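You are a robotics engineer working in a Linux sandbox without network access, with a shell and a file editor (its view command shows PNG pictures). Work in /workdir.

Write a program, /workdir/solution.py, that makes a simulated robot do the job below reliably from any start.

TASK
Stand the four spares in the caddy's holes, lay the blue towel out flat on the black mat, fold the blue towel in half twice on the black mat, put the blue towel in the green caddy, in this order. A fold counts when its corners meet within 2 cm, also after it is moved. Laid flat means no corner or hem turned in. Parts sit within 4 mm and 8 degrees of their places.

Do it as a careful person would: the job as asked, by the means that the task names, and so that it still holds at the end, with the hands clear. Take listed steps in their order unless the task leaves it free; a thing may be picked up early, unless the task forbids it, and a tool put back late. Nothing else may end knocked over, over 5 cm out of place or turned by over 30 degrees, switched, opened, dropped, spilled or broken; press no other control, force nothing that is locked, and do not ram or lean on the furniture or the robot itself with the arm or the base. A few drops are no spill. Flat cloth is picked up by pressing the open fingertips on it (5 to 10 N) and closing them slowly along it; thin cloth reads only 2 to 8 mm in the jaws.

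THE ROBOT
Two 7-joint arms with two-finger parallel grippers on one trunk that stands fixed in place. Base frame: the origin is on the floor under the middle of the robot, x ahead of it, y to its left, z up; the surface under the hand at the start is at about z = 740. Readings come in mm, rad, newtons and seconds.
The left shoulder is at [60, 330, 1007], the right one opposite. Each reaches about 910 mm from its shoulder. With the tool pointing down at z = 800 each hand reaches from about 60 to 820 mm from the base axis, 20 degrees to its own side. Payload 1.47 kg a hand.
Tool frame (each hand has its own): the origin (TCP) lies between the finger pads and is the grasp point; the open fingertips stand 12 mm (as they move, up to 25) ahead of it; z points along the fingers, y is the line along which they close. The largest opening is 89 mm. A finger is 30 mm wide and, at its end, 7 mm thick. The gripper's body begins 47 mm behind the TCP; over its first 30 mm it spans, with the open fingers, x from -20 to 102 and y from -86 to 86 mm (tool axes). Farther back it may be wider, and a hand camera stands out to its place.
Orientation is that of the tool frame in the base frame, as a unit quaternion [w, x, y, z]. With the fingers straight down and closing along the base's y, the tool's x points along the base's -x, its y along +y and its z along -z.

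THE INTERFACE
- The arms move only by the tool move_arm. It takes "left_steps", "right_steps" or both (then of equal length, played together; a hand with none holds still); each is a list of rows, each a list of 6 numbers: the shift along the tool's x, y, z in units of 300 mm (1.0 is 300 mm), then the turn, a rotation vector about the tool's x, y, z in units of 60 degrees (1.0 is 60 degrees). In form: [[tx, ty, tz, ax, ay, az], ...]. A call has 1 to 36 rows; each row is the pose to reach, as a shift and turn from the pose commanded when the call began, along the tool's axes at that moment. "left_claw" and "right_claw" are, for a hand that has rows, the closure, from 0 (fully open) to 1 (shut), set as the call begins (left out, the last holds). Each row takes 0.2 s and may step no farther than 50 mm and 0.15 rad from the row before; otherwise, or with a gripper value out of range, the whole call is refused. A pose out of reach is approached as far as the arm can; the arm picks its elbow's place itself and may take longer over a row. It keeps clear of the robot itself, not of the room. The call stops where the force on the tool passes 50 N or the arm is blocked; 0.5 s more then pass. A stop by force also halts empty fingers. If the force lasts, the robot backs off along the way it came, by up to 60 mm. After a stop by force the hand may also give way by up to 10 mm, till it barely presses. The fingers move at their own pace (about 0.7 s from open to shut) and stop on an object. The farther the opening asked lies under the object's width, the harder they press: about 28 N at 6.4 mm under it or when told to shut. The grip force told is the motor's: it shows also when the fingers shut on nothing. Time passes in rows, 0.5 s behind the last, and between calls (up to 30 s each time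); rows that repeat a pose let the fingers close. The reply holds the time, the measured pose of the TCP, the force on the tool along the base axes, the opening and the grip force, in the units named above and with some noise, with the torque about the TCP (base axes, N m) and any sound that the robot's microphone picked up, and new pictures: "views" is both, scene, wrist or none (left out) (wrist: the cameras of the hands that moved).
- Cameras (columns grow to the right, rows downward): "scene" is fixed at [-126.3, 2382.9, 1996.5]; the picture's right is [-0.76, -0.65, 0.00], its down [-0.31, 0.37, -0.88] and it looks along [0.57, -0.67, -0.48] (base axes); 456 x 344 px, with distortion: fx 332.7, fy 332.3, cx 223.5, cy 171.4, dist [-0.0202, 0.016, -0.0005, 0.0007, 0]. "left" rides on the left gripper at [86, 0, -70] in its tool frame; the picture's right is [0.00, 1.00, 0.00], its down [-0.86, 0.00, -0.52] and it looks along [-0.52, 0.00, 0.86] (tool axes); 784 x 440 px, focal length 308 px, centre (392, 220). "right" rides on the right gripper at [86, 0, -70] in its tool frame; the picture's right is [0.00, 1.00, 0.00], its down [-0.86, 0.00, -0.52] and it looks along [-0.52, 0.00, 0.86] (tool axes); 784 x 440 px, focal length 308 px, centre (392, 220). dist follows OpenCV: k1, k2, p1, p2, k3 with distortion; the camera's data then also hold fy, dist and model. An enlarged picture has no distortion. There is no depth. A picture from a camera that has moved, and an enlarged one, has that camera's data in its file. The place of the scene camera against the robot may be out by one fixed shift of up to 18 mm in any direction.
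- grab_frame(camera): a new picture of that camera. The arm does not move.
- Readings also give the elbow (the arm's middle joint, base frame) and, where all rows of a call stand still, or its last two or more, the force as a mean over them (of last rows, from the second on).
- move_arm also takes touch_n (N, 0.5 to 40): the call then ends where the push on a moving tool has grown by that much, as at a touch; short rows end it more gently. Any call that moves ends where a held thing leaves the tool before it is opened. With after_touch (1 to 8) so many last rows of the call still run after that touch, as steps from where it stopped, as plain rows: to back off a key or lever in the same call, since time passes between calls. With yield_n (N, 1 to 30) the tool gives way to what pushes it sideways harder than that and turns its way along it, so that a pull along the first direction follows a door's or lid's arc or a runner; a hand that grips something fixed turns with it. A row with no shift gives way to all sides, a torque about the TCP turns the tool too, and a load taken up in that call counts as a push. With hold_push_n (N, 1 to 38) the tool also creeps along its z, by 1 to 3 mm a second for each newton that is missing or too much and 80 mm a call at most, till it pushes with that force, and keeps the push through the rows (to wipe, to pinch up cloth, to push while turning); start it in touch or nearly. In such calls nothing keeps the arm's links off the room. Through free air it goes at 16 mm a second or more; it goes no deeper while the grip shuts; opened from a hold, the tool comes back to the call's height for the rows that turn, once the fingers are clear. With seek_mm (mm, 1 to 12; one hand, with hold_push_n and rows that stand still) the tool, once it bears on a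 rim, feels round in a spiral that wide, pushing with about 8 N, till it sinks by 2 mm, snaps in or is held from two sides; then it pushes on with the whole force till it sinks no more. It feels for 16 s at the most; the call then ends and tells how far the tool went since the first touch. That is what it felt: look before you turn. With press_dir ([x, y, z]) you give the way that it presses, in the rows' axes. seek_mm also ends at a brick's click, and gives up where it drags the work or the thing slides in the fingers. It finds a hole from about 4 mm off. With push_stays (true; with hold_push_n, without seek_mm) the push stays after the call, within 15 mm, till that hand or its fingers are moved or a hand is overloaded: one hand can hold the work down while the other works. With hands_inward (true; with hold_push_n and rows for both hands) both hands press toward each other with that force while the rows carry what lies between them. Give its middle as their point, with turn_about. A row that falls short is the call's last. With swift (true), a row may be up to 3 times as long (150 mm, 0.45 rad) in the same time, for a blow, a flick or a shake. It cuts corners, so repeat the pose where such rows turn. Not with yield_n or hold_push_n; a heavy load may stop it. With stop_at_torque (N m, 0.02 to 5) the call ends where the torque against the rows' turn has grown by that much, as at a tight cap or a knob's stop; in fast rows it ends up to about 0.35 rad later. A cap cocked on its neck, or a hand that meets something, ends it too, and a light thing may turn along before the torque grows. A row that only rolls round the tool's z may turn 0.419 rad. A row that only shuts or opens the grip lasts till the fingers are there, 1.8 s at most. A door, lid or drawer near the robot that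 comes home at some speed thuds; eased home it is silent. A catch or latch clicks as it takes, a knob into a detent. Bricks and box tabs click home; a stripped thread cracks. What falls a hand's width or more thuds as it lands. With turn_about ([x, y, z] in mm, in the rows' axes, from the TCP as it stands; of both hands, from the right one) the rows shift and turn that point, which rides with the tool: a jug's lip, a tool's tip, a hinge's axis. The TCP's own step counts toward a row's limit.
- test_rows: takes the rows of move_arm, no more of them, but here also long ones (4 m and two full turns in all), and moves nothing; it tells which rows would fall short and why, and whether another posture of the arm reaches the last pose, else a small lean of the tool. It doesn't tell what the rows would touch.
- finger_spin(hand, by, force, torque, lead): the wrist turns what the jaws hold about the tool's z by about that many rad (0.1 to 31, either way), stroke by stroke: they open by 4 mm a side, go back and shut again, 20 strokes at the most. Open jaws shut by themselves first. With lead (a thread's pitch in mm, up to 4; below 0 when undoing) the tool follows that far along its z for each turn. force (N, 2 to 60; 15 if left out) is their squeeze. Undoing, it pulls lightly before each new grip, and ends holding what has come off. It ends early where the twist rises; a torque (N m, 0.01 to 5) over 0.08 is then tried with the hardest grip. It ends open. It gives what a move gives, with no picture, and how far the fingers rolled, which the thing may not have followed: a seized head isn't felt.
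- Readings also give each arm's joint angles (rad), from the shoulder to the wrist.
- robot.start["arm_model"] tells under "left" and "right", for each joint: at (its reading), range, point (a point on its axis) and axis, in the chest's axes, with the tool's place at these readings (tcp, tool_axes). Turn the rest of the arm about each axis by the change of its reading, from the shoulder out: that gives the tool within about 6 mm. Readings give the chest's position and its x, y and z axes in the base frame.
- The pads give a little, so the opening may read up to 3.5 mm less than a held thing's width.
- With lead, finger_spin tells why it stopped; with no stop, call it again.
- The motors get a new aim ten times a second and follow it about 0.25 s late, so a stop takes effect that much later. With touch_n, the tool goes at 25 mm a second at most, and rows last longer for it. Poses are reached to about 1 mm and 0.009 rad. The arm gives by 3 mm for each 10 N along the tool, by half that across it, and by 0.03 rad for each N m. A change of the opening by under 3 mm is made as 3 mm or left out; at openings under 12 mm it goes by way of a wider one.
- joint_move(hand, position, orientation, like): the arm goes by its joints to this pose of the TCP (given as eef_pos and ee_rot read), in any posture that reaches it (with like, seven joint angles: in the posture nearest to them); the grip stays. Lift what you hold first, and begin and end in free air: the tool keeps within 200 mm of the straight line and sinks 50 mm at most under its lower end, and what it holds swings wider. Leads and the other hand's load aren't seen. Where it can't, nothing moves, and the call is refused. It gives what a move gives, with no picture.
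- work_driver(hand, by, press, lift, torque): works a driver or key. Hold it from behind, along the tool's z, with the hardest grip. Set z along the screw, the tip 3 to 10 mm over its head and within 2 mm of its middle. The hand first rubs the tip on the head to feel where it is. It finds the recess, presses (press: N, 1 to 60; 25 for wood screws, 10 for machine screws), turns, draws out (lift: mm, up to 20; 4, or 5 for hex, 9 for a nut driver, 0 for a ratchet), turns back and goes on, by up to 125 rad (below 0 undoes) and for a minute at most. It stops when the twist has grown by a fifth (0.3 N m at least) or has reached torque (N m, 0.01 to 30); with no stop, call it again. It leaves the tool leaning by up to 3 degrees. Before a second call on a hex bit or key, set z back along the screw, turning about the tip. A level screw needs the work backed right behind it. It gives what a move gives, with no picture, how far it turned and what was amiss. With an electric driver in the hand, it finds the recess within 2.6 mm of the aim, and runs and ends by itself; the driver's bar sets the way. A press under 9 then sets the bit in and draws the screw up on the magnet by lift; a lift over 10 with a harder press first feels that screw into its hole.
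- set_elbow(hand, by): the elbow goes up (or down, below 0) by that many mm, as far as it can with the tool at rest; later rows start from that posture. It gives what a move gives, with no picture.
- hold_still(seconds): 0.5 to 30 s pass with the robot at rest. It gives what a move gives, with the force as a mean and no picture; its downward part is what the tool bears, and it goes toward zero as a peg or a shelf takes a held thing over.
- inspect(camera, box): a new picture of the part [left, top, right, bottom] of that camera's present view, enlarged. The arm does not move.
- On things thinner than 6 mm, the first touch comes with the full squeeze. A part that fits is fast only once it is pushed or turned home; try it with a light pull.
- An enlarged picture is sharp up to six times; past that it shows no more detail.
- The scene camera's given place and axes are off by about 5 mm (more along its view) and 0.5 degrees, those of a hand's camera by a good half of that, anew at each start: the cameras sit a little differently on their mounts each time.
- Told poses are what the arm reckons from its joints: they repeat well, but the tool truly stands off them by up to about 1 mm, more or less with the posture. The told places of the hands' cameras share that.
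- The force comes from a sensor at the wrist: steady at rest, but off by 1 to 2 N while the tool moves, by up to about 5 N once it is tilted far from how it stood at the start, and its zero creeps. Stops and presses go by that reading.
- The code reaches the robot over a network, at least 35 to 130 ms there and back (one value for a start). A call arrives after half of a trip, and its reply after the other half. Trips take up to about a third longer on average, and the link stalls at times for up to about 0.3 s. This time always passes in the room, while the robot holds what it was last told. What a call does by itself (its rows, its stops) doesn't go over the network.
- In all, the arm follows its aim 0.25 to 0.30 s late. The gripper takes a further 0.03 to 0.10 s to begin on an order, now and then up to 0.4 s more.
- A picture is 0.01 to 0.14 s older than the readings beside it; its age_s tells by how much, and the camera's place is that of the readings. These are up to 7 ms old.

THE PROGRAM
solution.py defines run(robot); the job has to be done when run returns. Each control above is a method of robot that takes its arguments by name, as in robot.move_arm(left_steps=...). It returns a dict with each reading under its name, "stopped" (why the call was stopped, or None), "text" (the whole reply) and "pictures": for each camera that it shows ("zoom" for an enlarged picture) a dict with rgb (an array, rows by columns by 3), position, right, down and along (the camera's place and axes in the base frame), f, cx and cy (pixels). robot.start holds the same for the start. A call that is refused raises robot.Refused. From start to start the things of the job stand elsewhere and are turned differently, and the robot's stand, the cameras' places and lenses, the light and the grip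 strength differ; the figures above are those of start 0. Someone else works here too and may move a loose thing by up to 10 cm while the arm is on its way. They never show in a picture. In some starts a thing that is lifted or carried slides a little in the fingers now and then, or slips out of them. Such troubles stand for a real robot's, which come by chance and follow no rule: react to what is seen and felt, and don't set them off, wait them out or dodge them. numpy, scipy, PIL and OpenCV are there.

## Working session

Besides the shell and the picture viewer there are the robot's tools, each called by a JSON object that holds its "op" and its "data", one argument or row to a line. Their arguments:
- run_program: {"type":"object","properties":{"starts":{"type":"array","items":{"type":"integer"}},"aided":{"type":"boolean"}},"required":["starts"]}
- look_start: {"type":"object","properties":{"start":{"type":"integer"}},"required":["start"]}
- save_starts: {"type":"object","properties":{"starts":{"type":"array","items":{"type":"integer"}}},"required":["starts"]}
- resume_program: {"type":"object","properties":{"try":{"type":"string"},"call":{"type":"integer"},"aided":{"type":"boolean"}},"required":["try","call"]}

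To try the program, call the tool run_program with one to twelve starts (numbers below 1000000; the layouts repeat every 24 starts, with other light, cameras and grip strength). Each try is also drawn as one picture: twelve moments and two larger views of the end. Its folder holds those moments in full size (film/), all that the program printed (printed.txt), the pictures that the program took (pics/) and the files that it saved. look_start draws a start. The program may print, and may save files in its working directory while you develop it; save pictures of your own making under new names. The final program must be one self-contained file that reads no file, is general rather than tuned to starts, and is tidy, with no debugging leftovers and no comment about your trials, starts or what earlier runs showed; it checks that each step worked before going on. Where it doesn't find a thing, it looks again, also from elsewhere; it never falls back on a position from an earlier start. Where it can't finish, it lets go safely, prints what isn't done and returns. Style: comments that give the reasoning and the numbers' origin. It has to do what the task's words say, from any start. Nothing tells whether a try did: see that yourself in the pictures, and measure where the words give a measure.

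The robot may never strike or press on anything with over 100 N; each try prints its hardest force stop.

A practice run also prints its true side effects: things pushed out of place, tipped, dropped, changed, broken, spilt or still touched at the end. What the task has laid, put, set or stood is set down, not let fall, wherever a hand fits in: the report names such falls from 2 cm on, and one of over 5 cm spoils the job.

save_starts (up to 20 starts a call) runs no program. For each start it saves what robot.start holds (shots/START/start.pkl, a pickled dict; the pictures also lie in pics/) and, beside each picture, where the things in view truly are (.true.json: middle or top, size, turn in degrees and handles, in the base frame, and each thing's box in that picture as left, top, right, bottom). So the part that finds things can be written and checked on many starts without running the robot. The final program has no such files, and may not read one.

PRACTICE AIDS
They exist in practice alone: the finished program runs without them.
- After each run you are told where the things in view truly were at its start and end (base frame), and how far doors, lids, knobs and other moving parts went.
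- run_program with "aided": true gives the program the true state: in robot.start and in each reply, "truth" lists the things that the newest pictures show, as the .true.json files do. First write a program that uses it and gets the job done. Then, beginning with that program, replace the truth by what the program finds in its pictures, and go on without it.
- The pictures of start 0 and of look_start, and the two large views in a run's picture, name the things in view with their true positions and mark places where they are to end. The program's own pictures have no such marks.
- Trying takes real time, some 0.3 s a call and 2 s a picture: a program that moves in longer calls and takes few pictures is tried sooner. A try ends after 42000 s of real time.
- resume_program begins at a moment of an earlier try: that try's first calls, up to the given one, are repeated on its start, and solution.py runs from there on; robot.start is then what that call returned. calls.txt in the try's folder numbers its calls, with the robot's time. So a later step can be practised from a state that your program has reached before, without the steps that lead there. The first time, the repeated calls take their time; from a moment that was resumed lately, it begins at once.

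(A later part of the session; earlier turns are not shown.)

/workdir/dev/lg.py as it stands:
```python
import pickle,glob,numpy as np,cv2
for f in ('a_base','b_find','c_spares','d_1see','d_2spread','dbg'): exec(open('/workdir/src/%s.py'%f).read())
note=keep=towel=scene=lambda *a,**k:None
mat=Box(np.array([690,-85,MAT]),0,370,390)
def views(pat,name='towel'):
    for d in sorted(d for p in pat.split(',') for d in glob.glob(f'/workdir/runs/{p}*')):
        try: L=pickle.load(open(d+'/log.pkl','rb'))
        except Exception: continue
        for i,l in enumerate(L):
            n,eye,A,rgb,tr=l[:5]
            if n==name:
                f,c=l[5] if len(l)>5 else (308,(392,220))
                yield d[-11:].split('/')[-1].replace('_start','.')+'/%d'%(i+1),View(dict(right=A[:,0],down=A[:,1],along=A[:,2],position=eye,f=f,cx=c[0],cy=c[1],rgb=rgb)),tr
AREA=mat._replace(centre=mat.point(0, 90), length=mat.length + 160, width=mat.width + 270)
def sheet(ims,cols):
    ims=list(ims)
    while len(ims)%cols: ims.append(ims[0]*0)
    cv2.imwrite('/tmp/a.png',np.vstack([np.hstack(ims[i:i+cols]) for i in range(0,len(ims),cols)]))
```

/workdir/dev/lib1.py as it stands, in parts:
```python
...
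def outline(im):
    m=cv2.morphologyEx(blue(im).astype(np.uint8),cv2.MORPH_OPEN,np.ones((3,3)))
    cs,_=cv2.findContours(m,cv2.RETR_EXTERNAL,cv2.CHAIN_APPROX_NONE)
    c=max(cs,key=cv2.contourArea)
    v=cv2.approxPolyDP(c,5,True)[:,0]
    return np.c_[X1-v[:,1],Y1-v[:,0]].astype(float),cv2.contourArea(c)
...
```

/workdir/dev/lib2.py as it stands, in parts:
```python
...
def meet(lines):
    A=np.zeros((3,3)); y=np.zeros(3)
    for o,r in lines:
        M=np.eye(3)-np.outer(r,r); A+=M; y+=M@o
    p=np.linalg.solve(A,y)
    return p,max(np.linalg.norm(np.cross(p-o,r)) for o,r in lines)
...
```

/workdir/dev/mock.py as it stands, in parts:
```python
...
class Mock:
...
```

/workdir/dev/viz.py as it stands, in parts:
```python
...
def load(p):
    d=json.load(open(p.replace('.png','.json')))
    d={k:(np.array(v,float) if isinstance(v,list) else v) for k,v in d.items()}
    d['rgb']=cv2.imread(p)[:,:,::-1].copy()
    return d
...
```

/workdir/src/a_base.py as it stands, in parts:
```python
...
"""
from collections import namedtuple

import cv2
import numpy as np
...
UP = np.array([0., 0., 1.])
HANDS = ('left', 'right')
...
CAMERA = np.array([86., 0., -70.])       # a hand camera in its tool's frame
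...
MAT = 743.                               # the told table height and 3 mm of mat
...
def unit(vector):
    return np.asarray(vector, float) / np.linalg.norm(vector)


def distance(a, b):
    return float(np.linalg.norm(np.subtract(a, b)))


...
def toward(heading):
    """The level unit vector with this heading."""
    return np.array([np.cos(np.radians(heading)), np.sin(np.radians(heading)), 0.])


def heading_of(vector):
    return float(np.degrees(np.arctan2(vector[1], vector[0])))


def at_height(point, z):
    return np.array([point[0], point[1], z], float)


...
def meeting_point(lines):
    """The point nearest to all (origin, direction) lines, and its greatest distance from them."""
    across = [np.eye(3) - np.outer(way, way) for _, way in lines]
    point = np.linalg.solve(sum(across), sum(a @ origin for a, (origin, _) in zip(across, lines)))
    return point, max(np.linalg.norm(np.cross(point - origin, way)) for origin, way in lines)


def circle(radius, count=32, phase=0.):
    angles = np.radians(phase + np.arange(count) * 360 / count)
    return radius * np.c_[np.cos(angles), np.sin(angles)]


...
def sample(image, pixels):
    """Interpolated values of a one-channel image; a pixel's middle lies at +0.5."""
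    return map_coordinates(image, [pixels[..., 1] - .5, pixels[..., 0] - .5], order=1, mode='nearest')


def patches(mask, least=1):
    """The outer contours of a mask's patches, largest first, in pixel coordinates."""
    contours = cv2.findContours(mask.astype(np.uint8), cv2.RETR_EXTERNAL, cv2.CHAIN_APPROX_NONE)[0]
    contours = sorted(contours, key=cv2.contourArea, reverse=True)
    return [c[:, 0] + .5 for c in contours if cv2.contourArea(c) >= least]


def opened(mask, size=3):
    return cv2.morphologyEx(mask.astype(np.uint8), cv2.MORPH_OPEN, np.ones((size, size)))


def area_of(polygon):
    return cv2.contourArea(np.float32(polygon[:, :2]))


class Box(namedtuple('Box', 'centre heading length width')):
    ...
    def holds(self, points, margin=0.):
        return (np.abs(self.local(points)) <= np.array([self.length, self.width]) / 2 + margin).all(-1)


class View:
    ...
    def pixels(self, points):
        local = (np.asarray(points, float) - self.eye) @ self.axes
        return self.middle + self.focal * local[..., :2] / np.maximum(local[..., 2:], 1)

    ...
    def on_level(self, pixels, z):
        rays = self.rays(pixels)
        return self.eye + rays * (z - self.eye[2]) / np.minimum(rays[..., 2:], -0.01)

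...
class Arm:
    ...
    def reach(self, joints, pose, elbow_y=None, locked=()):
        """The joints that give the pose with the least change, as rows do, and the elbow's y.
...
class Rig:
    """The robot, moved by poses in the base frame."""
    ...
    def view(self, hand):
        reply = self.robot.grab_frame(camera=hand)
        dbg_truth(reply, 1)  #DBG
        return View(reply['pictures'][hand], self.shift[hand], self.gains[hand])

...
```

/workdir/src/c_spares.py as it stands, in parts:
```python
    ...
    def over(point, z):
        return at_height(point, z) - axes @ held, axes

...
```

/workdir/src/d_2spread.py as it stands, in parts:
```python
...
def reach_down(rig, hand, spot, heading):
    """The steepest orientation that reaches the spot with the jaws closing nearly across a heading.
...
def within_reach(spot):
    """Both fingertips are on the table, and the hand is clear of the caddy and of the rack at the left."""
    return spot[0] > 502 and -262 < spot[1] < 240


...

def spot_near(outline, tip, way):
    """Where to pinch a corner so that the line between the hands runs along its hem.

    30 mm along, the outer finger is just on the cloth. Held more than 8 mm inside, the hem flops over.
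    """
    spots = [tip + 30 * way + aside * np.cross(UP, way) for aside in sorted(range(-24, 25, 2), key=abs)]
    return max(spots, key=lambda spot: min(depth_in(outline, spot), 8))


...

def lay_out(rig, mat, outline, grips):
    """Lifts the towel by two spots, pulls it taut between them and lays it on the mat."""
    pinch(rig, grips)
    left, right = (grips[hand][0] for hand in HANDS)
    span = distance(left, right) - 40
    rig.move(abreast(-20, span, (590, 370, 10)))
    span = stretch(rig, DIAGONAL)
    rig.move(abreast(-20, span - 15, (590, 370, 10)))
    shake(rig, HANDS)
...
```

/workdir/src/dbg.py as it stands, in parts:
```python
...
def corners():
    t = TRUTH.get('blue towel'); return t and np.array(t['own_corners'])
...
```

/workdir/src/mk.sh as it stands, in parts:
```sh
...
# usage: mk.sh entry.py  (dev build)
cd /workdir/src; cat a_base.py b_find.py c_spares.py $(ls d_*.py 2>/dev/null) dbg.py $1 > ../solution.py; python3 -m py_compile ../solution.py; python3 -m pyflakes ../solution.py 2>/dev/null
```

View /tmp/a.png

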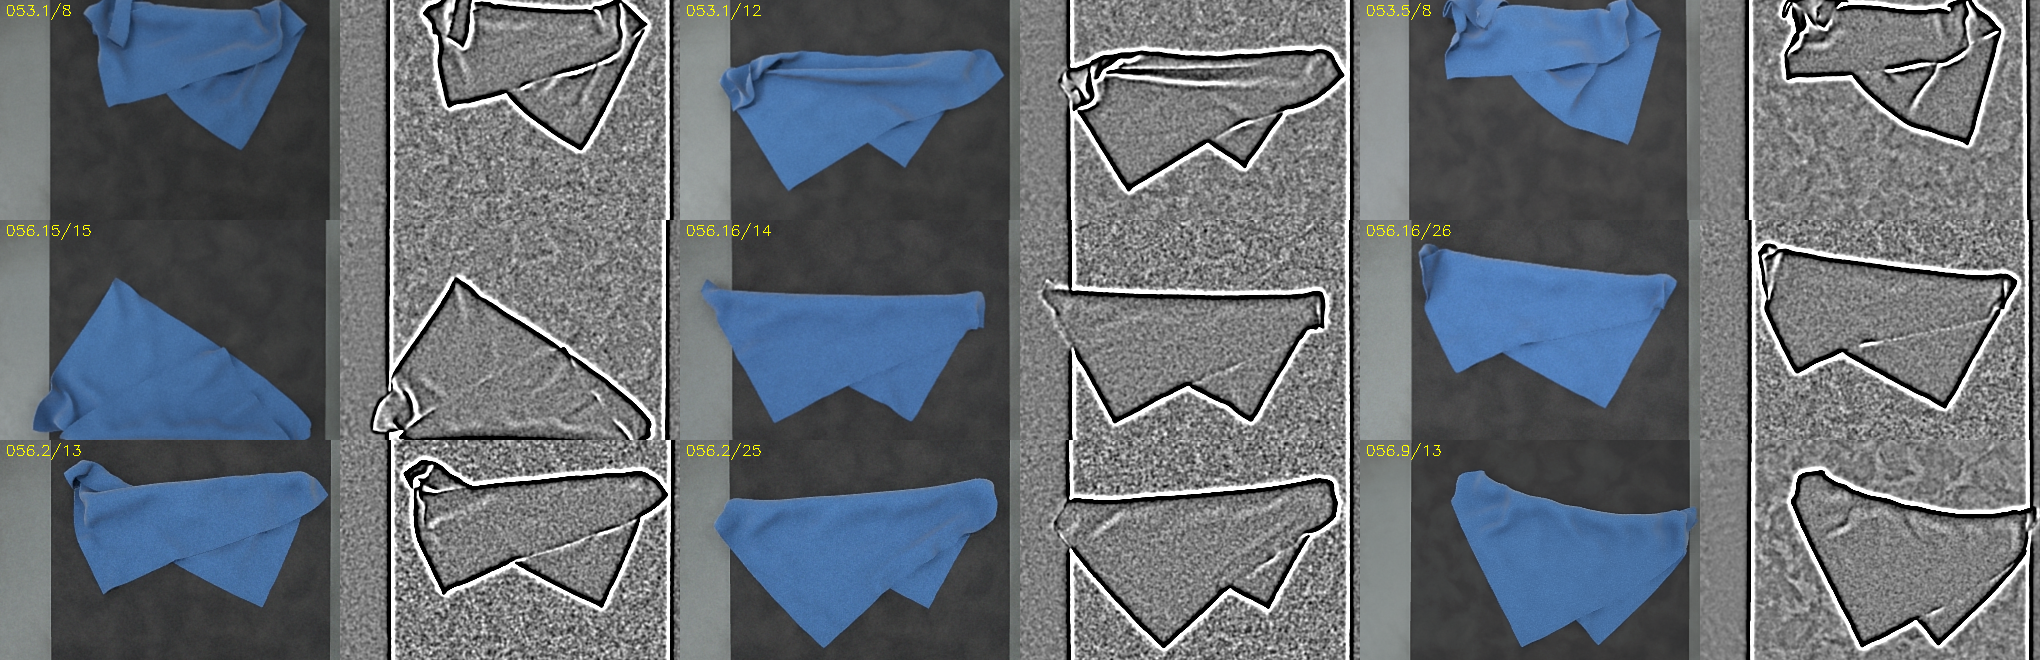

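```bash
cd /workdir/src; cat > d_1see.py <<'E'


# ---------------------------------------------------------------------------------- seeing the towel

LENGTH, WIDTH = 350., 250.
DIAGONAL = np.hypot(LENGTH, WIDTH)
CLOTH = MAT + 2.5                        # the top of one layer on the mat


class Corner(namedtuple('Corner', 'index tip point angle')):
    """A bend of an outline: its index and tip there, and the point where its two sides would meet."""

    @property
    def gap(self):
        return distance(self.tip, self.point)

    @property
    def square(self):
        """Turned in by as little as 20 mm, a corner falls 12 mm short of its point."""
        return abs(self.angle - 90) < 22 and self.gap < 8


# start, end: on the hem. inward: the way from it on to its cloth. whole: it has a square corner at both ends.
Hem = namedtuple('Hem', 'start end inward whole merit')


class Shape:
    """The towel as it lies: its outline, counter-clockwise and a point a millimetre, and its corners."""

    def __init__(self, view, contour):
        points = view.on_level(np.vstack([contour[::2], contour[:1]]), CLOTH)
        if cv2.contourArea(np.float32(points[:, :2]), True) < 0:
            points = points[::-1]
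        along = np.r_[0, np.cumsum(np.linalg.norm(np.diff(points, axis=0), axis=1))]
        self.view = view
        self.outline = np.array([np.interp(np.arange(along[-1]), along, column) for column in points.T]).T
        self.area = area_of(self.outline) / (LENGTH * WIDTH)
        self.middle = self.outline.mean(0)
        # A corner is where the outline turns outward by more than 45 degrees within 50 mm each way.
        ahead, behind = np.roll(self.outline, -50, 0) - self.outline, self.outline - np.roll(self.outline, 50, 0)
        bend = gaussian_filter1d(angle_from(behind, ahead), 8, mode='wrap')
        peaks = np.nonzero((bend > 45) & (bend == maximum_filter1d(bend, 81, mode='wrap')))[0]
        self.corners = [self.corner_at(index) for index in peaks]

    def along(self, index, steps):
        return self.outline[(index + np.asarray(steps)) % len(self.outline)]

    def depth(self, point):
        """How far inside the outline a point is."""
        return cv2.pointPolygonTest(np.float32(self.outline[::4, :2]), (float(point[0]), float(point[1])), True)

    def corner_at(self, index):
        sides = []
        for way in (1, -1):
            points = self.along(index, way * np.arange(25, 70))
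            direction = np.linalg.svd(points - points.mean(0), full_matrices=False)[2][0]
            sides.append((points.mean(0), direction * np.sign(direction @ (points[-1] - points[0]))))
        angle = angle_from(sides[0][1], sides[1][1]) % 360
        point = meeting_point(sides)[0] if 30 < angle < 150 else self.outline[index]
        steps = np.arange(-25, 26)
        index += steps[np.linalg.norm(self.along(index, steps) - point, axis=1).argmin()]
        return Corner(index, self.along(index, 0), point, angle)

    def hem_from(self, corner, way):
        """Follows the hem from a corner, forward (1) or back (-1) along the outline, while it runs straight."""
        points = self.along(corner.index, way * np.arange(400))
        steps = np.arange(40, 365)
        bend = way * angle_from(points[steps] - points[np.maximum(steps - 80, 8)], points[steps + 20] - points[steps])
        last = np.argmax(np.r_[np.abs(bend[:-1]) > 30, True])
        end = points[steps[last] + 10]
        others = [other for other in self.corners if other.square and distance(other.tip, end) < 25]
        end, clarity = others[0].tip if others else end, 0.02
        if bend[last] < 0 and steps[last] < 200:
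            end, clarity = self.hem_within(points[8], points[steps[last]], way)
        inward = way * np.cross(UP, unit(end - corner.tip))
        return Hem(corner.tip, end, inward, bool(others), min(distance(corner.tip, end), 300) + 3000 * clarity)

    def hem_within(self, start, notch, way):
        """Where two hems cross, the upper one goes on over the cloth as a thin dark line.

        Returns its end and by what part it is darker; grain alone gives up to 0.004.
        """
        light = np.log(self.view.rgb[..., 1:].mean(2) + 10)
        dark = (cv2.GaussianBlur(light, (0, 0), 2.5) - cv2.GaussianBlur(light, (0, 0), 0.9)).clip(-0.02, 0.02)
        lines = []
        for angle in range(-12, 13):
            direction = toward(heading_of(notch - start) + angle)
            for aside in range(-4, 5, 2):
                points = notch + aside * np.cross(UP, direction) + np.arange(25, 105)[:, None] * direction
                lines.append((sample(dark, self.view.pixels(points)).mean(), angle))
        clarity, angle = max(lines)
        if clarity < 0.005:
            return notch, 0.
        direction = toward(heading_of(notch - start) + angle)
        ends = notch + np.arange(0, LENGTH - distance(start, notch), 4)[:, None] * direction
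        beside = [self.depth(end + 10 * way * np.cross(UP, direction)) > 0 for end in ends]
        return ends[max(np.argmin(beside + [False]) - 1, 0)], clarity


def find_towel(view, area):
    """The shape of the largest blue patch within the area, or None."""
    mask = opened(view.mask('towel'), 2)
    rows, columns = np.nonzero(mask)
    mask[rows, columns] = area.holds(view.on_level(np.c_[columns, rows] + .5, CLOTH))
    found = patches(mask, (60 * view.focal / (view.eye[2] - CLOTH)) ** 2)
    return Shape(view, found[0]) if found else None
E
python3 - <<'E'
s=open('a_base.py').read()
s=s.replace('''def at_height(point, z):''','''def angle_from(first, second):
    """The turn about the vertical from one vector to another; also for rows of vectors."""
    return np.degrees(np.arctan2(np.cross(first, second)[..., 2], (first * second).sum(-1)))


def at_height(point, z):''')
open('a_base.py','w').write(s)
s=open('d_2spread.py').read()
a=s.index('def spot_near'); b=s.index('def lay_out')
s=s[:a]+'''def grips_at(rig, spots):
    """{hand: (spot, axes)} with the jaws closing along the line between two spots, if both hands get there."""
    left, right = sorted(spots, key=lambda spot: -spot[1])
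    # The hands are 130 mm wide, and one cannot work behind the other.
    if distance(left, right) > 150 and left[1] - right[1] > 0.5 * distance(left, right):
        grips = {hand: (spot, reach_down(rig, hand, spot, heading_of(left - right) - 90))
                 for hand, spot in zip(HANDS, (left, right))}
        if all(within_reach(spot) and axes is not None for spot, axes in grips.values()):
            return grips


def hem_spots(shape, hem):
    """Where to pinch both ends of a hem.

    37 mm along it the outer finger is well on the cloth. 13 mm inside, a finger is just on it with
    its whole width; held any farther in, the hem flops over.
    """
    way = unit(hem.end - hem.start)
    spots = hem.start + 37 * way, hem.end - 37 * way
    # A hem that bows leaves the straight line by up to 10 mm.
    return [spot + (13 - (shape.depth(spot) if abs(shape.depth(spot)) < 10 else 0)) * hem.inward for spot in spots]


def tip_spots(shape, first, second):
    """Where to pinch two tips of any shape."""
    way = unit(second.tip - first.tip)
    asides = np.array(sorted(range(-24, 25, 2), key=abs))[:, None] * np.cross(UP, way)
    return [max(spot + asides, key=lambda spot: min(shape.depth(spot), 13))
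            for spot in (first.tip + 30 * way, second.tip - 30 * way)]


def best_grips(rig, shape, held):
    """Where the two hands should take the towel next, or None.

    What hung lowest at the last lay is a true corner and lies open; where it was held it may be
    bunched. Held by a hem that starts at such a corner, all the rest of the towel hangs free.
    """
    def freshness(corner):
        return min(150, *(distance(corner.tip[:2], point[:2]) for point in held))

    hems = [shape.hem_from(corner, way) for corner in shape.corners if corner.square and freshness(corner) > 90
            for way in (1, -1)]
    # Held by a short hem, the towel would only come to lie lengthwise, with its long hems out of reach.
    hems = [hem for hem in hems if not (hem.whole and distance(hem.start, hem.end) < WIDTH + 12)]
    DBG['hems'] = hems  #DBG
    choices = [hem_spots(shape, hem) for hem in sorted(hems, key=lambda hem: -hem.merit)]
    pairs = sorted(combinations(shape.corners, 2),
                   key=lambda pair: -distance(pair[0].tip, pair[1].tip) - sum(map(freshness, pair)) / 2)
    choices += [tip_spots(shape, *pair) for pair in pairs]
    return next(filter(None, (grips_at(rig, spots) for spots in choices)), None)


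'''+s[b:]
open('d_2spread.py','w').write(s)
s=open('a_base.py').read()
s=s.replace("from collections import namedtuple\n","from collections import namedtuple\nfrom itertools import combinations\n")
open('a_base.py','w').write(s)
E
cd ../dev; cat > pol.py <<'E'
import sys
exec(open('/workdir/dev/lg.py').read())
from mock import Mock
rig=Rig(Mock(globals()))
ims=[]
for n,v,tr in views(sys.argv[1]):
    s=find_towel(v,AREA)
    if s.area<float(sys.argv[2]): continue
    # held: guess from where the straight far/near side is
    run='/workdir/runs/'+n.split('/')[0].replace('.','_start'); k=int(n.split('/')[1]); L=pickle.load(open(run+'/log.pkl','rb'))
    l=np.radians(31); T=np.array([[0,1,0],[-np.cos(l),0,-np.sin(l)],[-np.sin(l),0,np.cos(l)]])
    op=[e[1]-e[2]@T@CAMERA for e in L[:k] if e[0]=='opened'][-2:]
    held=op if op and L[k-2][0]=='opened' else ([(770,60),(770,-230)] if s.middle[1]<20 and '053' in n else [(630,150)])
    g=best_grips(rig,s,held)
    o=np.ascontiguousarray(v.rgb.clip(0,255).astype(np.uint8)[:,:,::-1]); P=lambda p:tuple(map(int,v.pixels(p)))
    for h in DBG['hems']: cv2.line(o,P(h.start),P(h.end),(0,255,0) if h.whole else (0,200,255),1)
    for c in s.corners: cv2.circle(o,P(c.tip),3,(0,255,0) if c.square else (0,0,255),1)
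    for h,(p,R) in (g or {}).items():
        for sg in (1,-1): cv2.line(o,P(p+sg*25*R[:,1]+15*R[:,0]),P(p+sg*25*R[:,1]-15*R[:,0]),(255,0,255),2)
    o=o[0:290,190:570].copy(); cv2.putText(o,n,(5,285),0,0.5,(0,255,255)); ims.append(o[::1,::1])
sheet([cv2.resize(i,None,fx=0.72,fy=0.72,interpolation=cv2.INTER_AREA) for i in ims],7); print(len(ims))
E
python3 pol.py 053,056 0.3
```

```text
47
```

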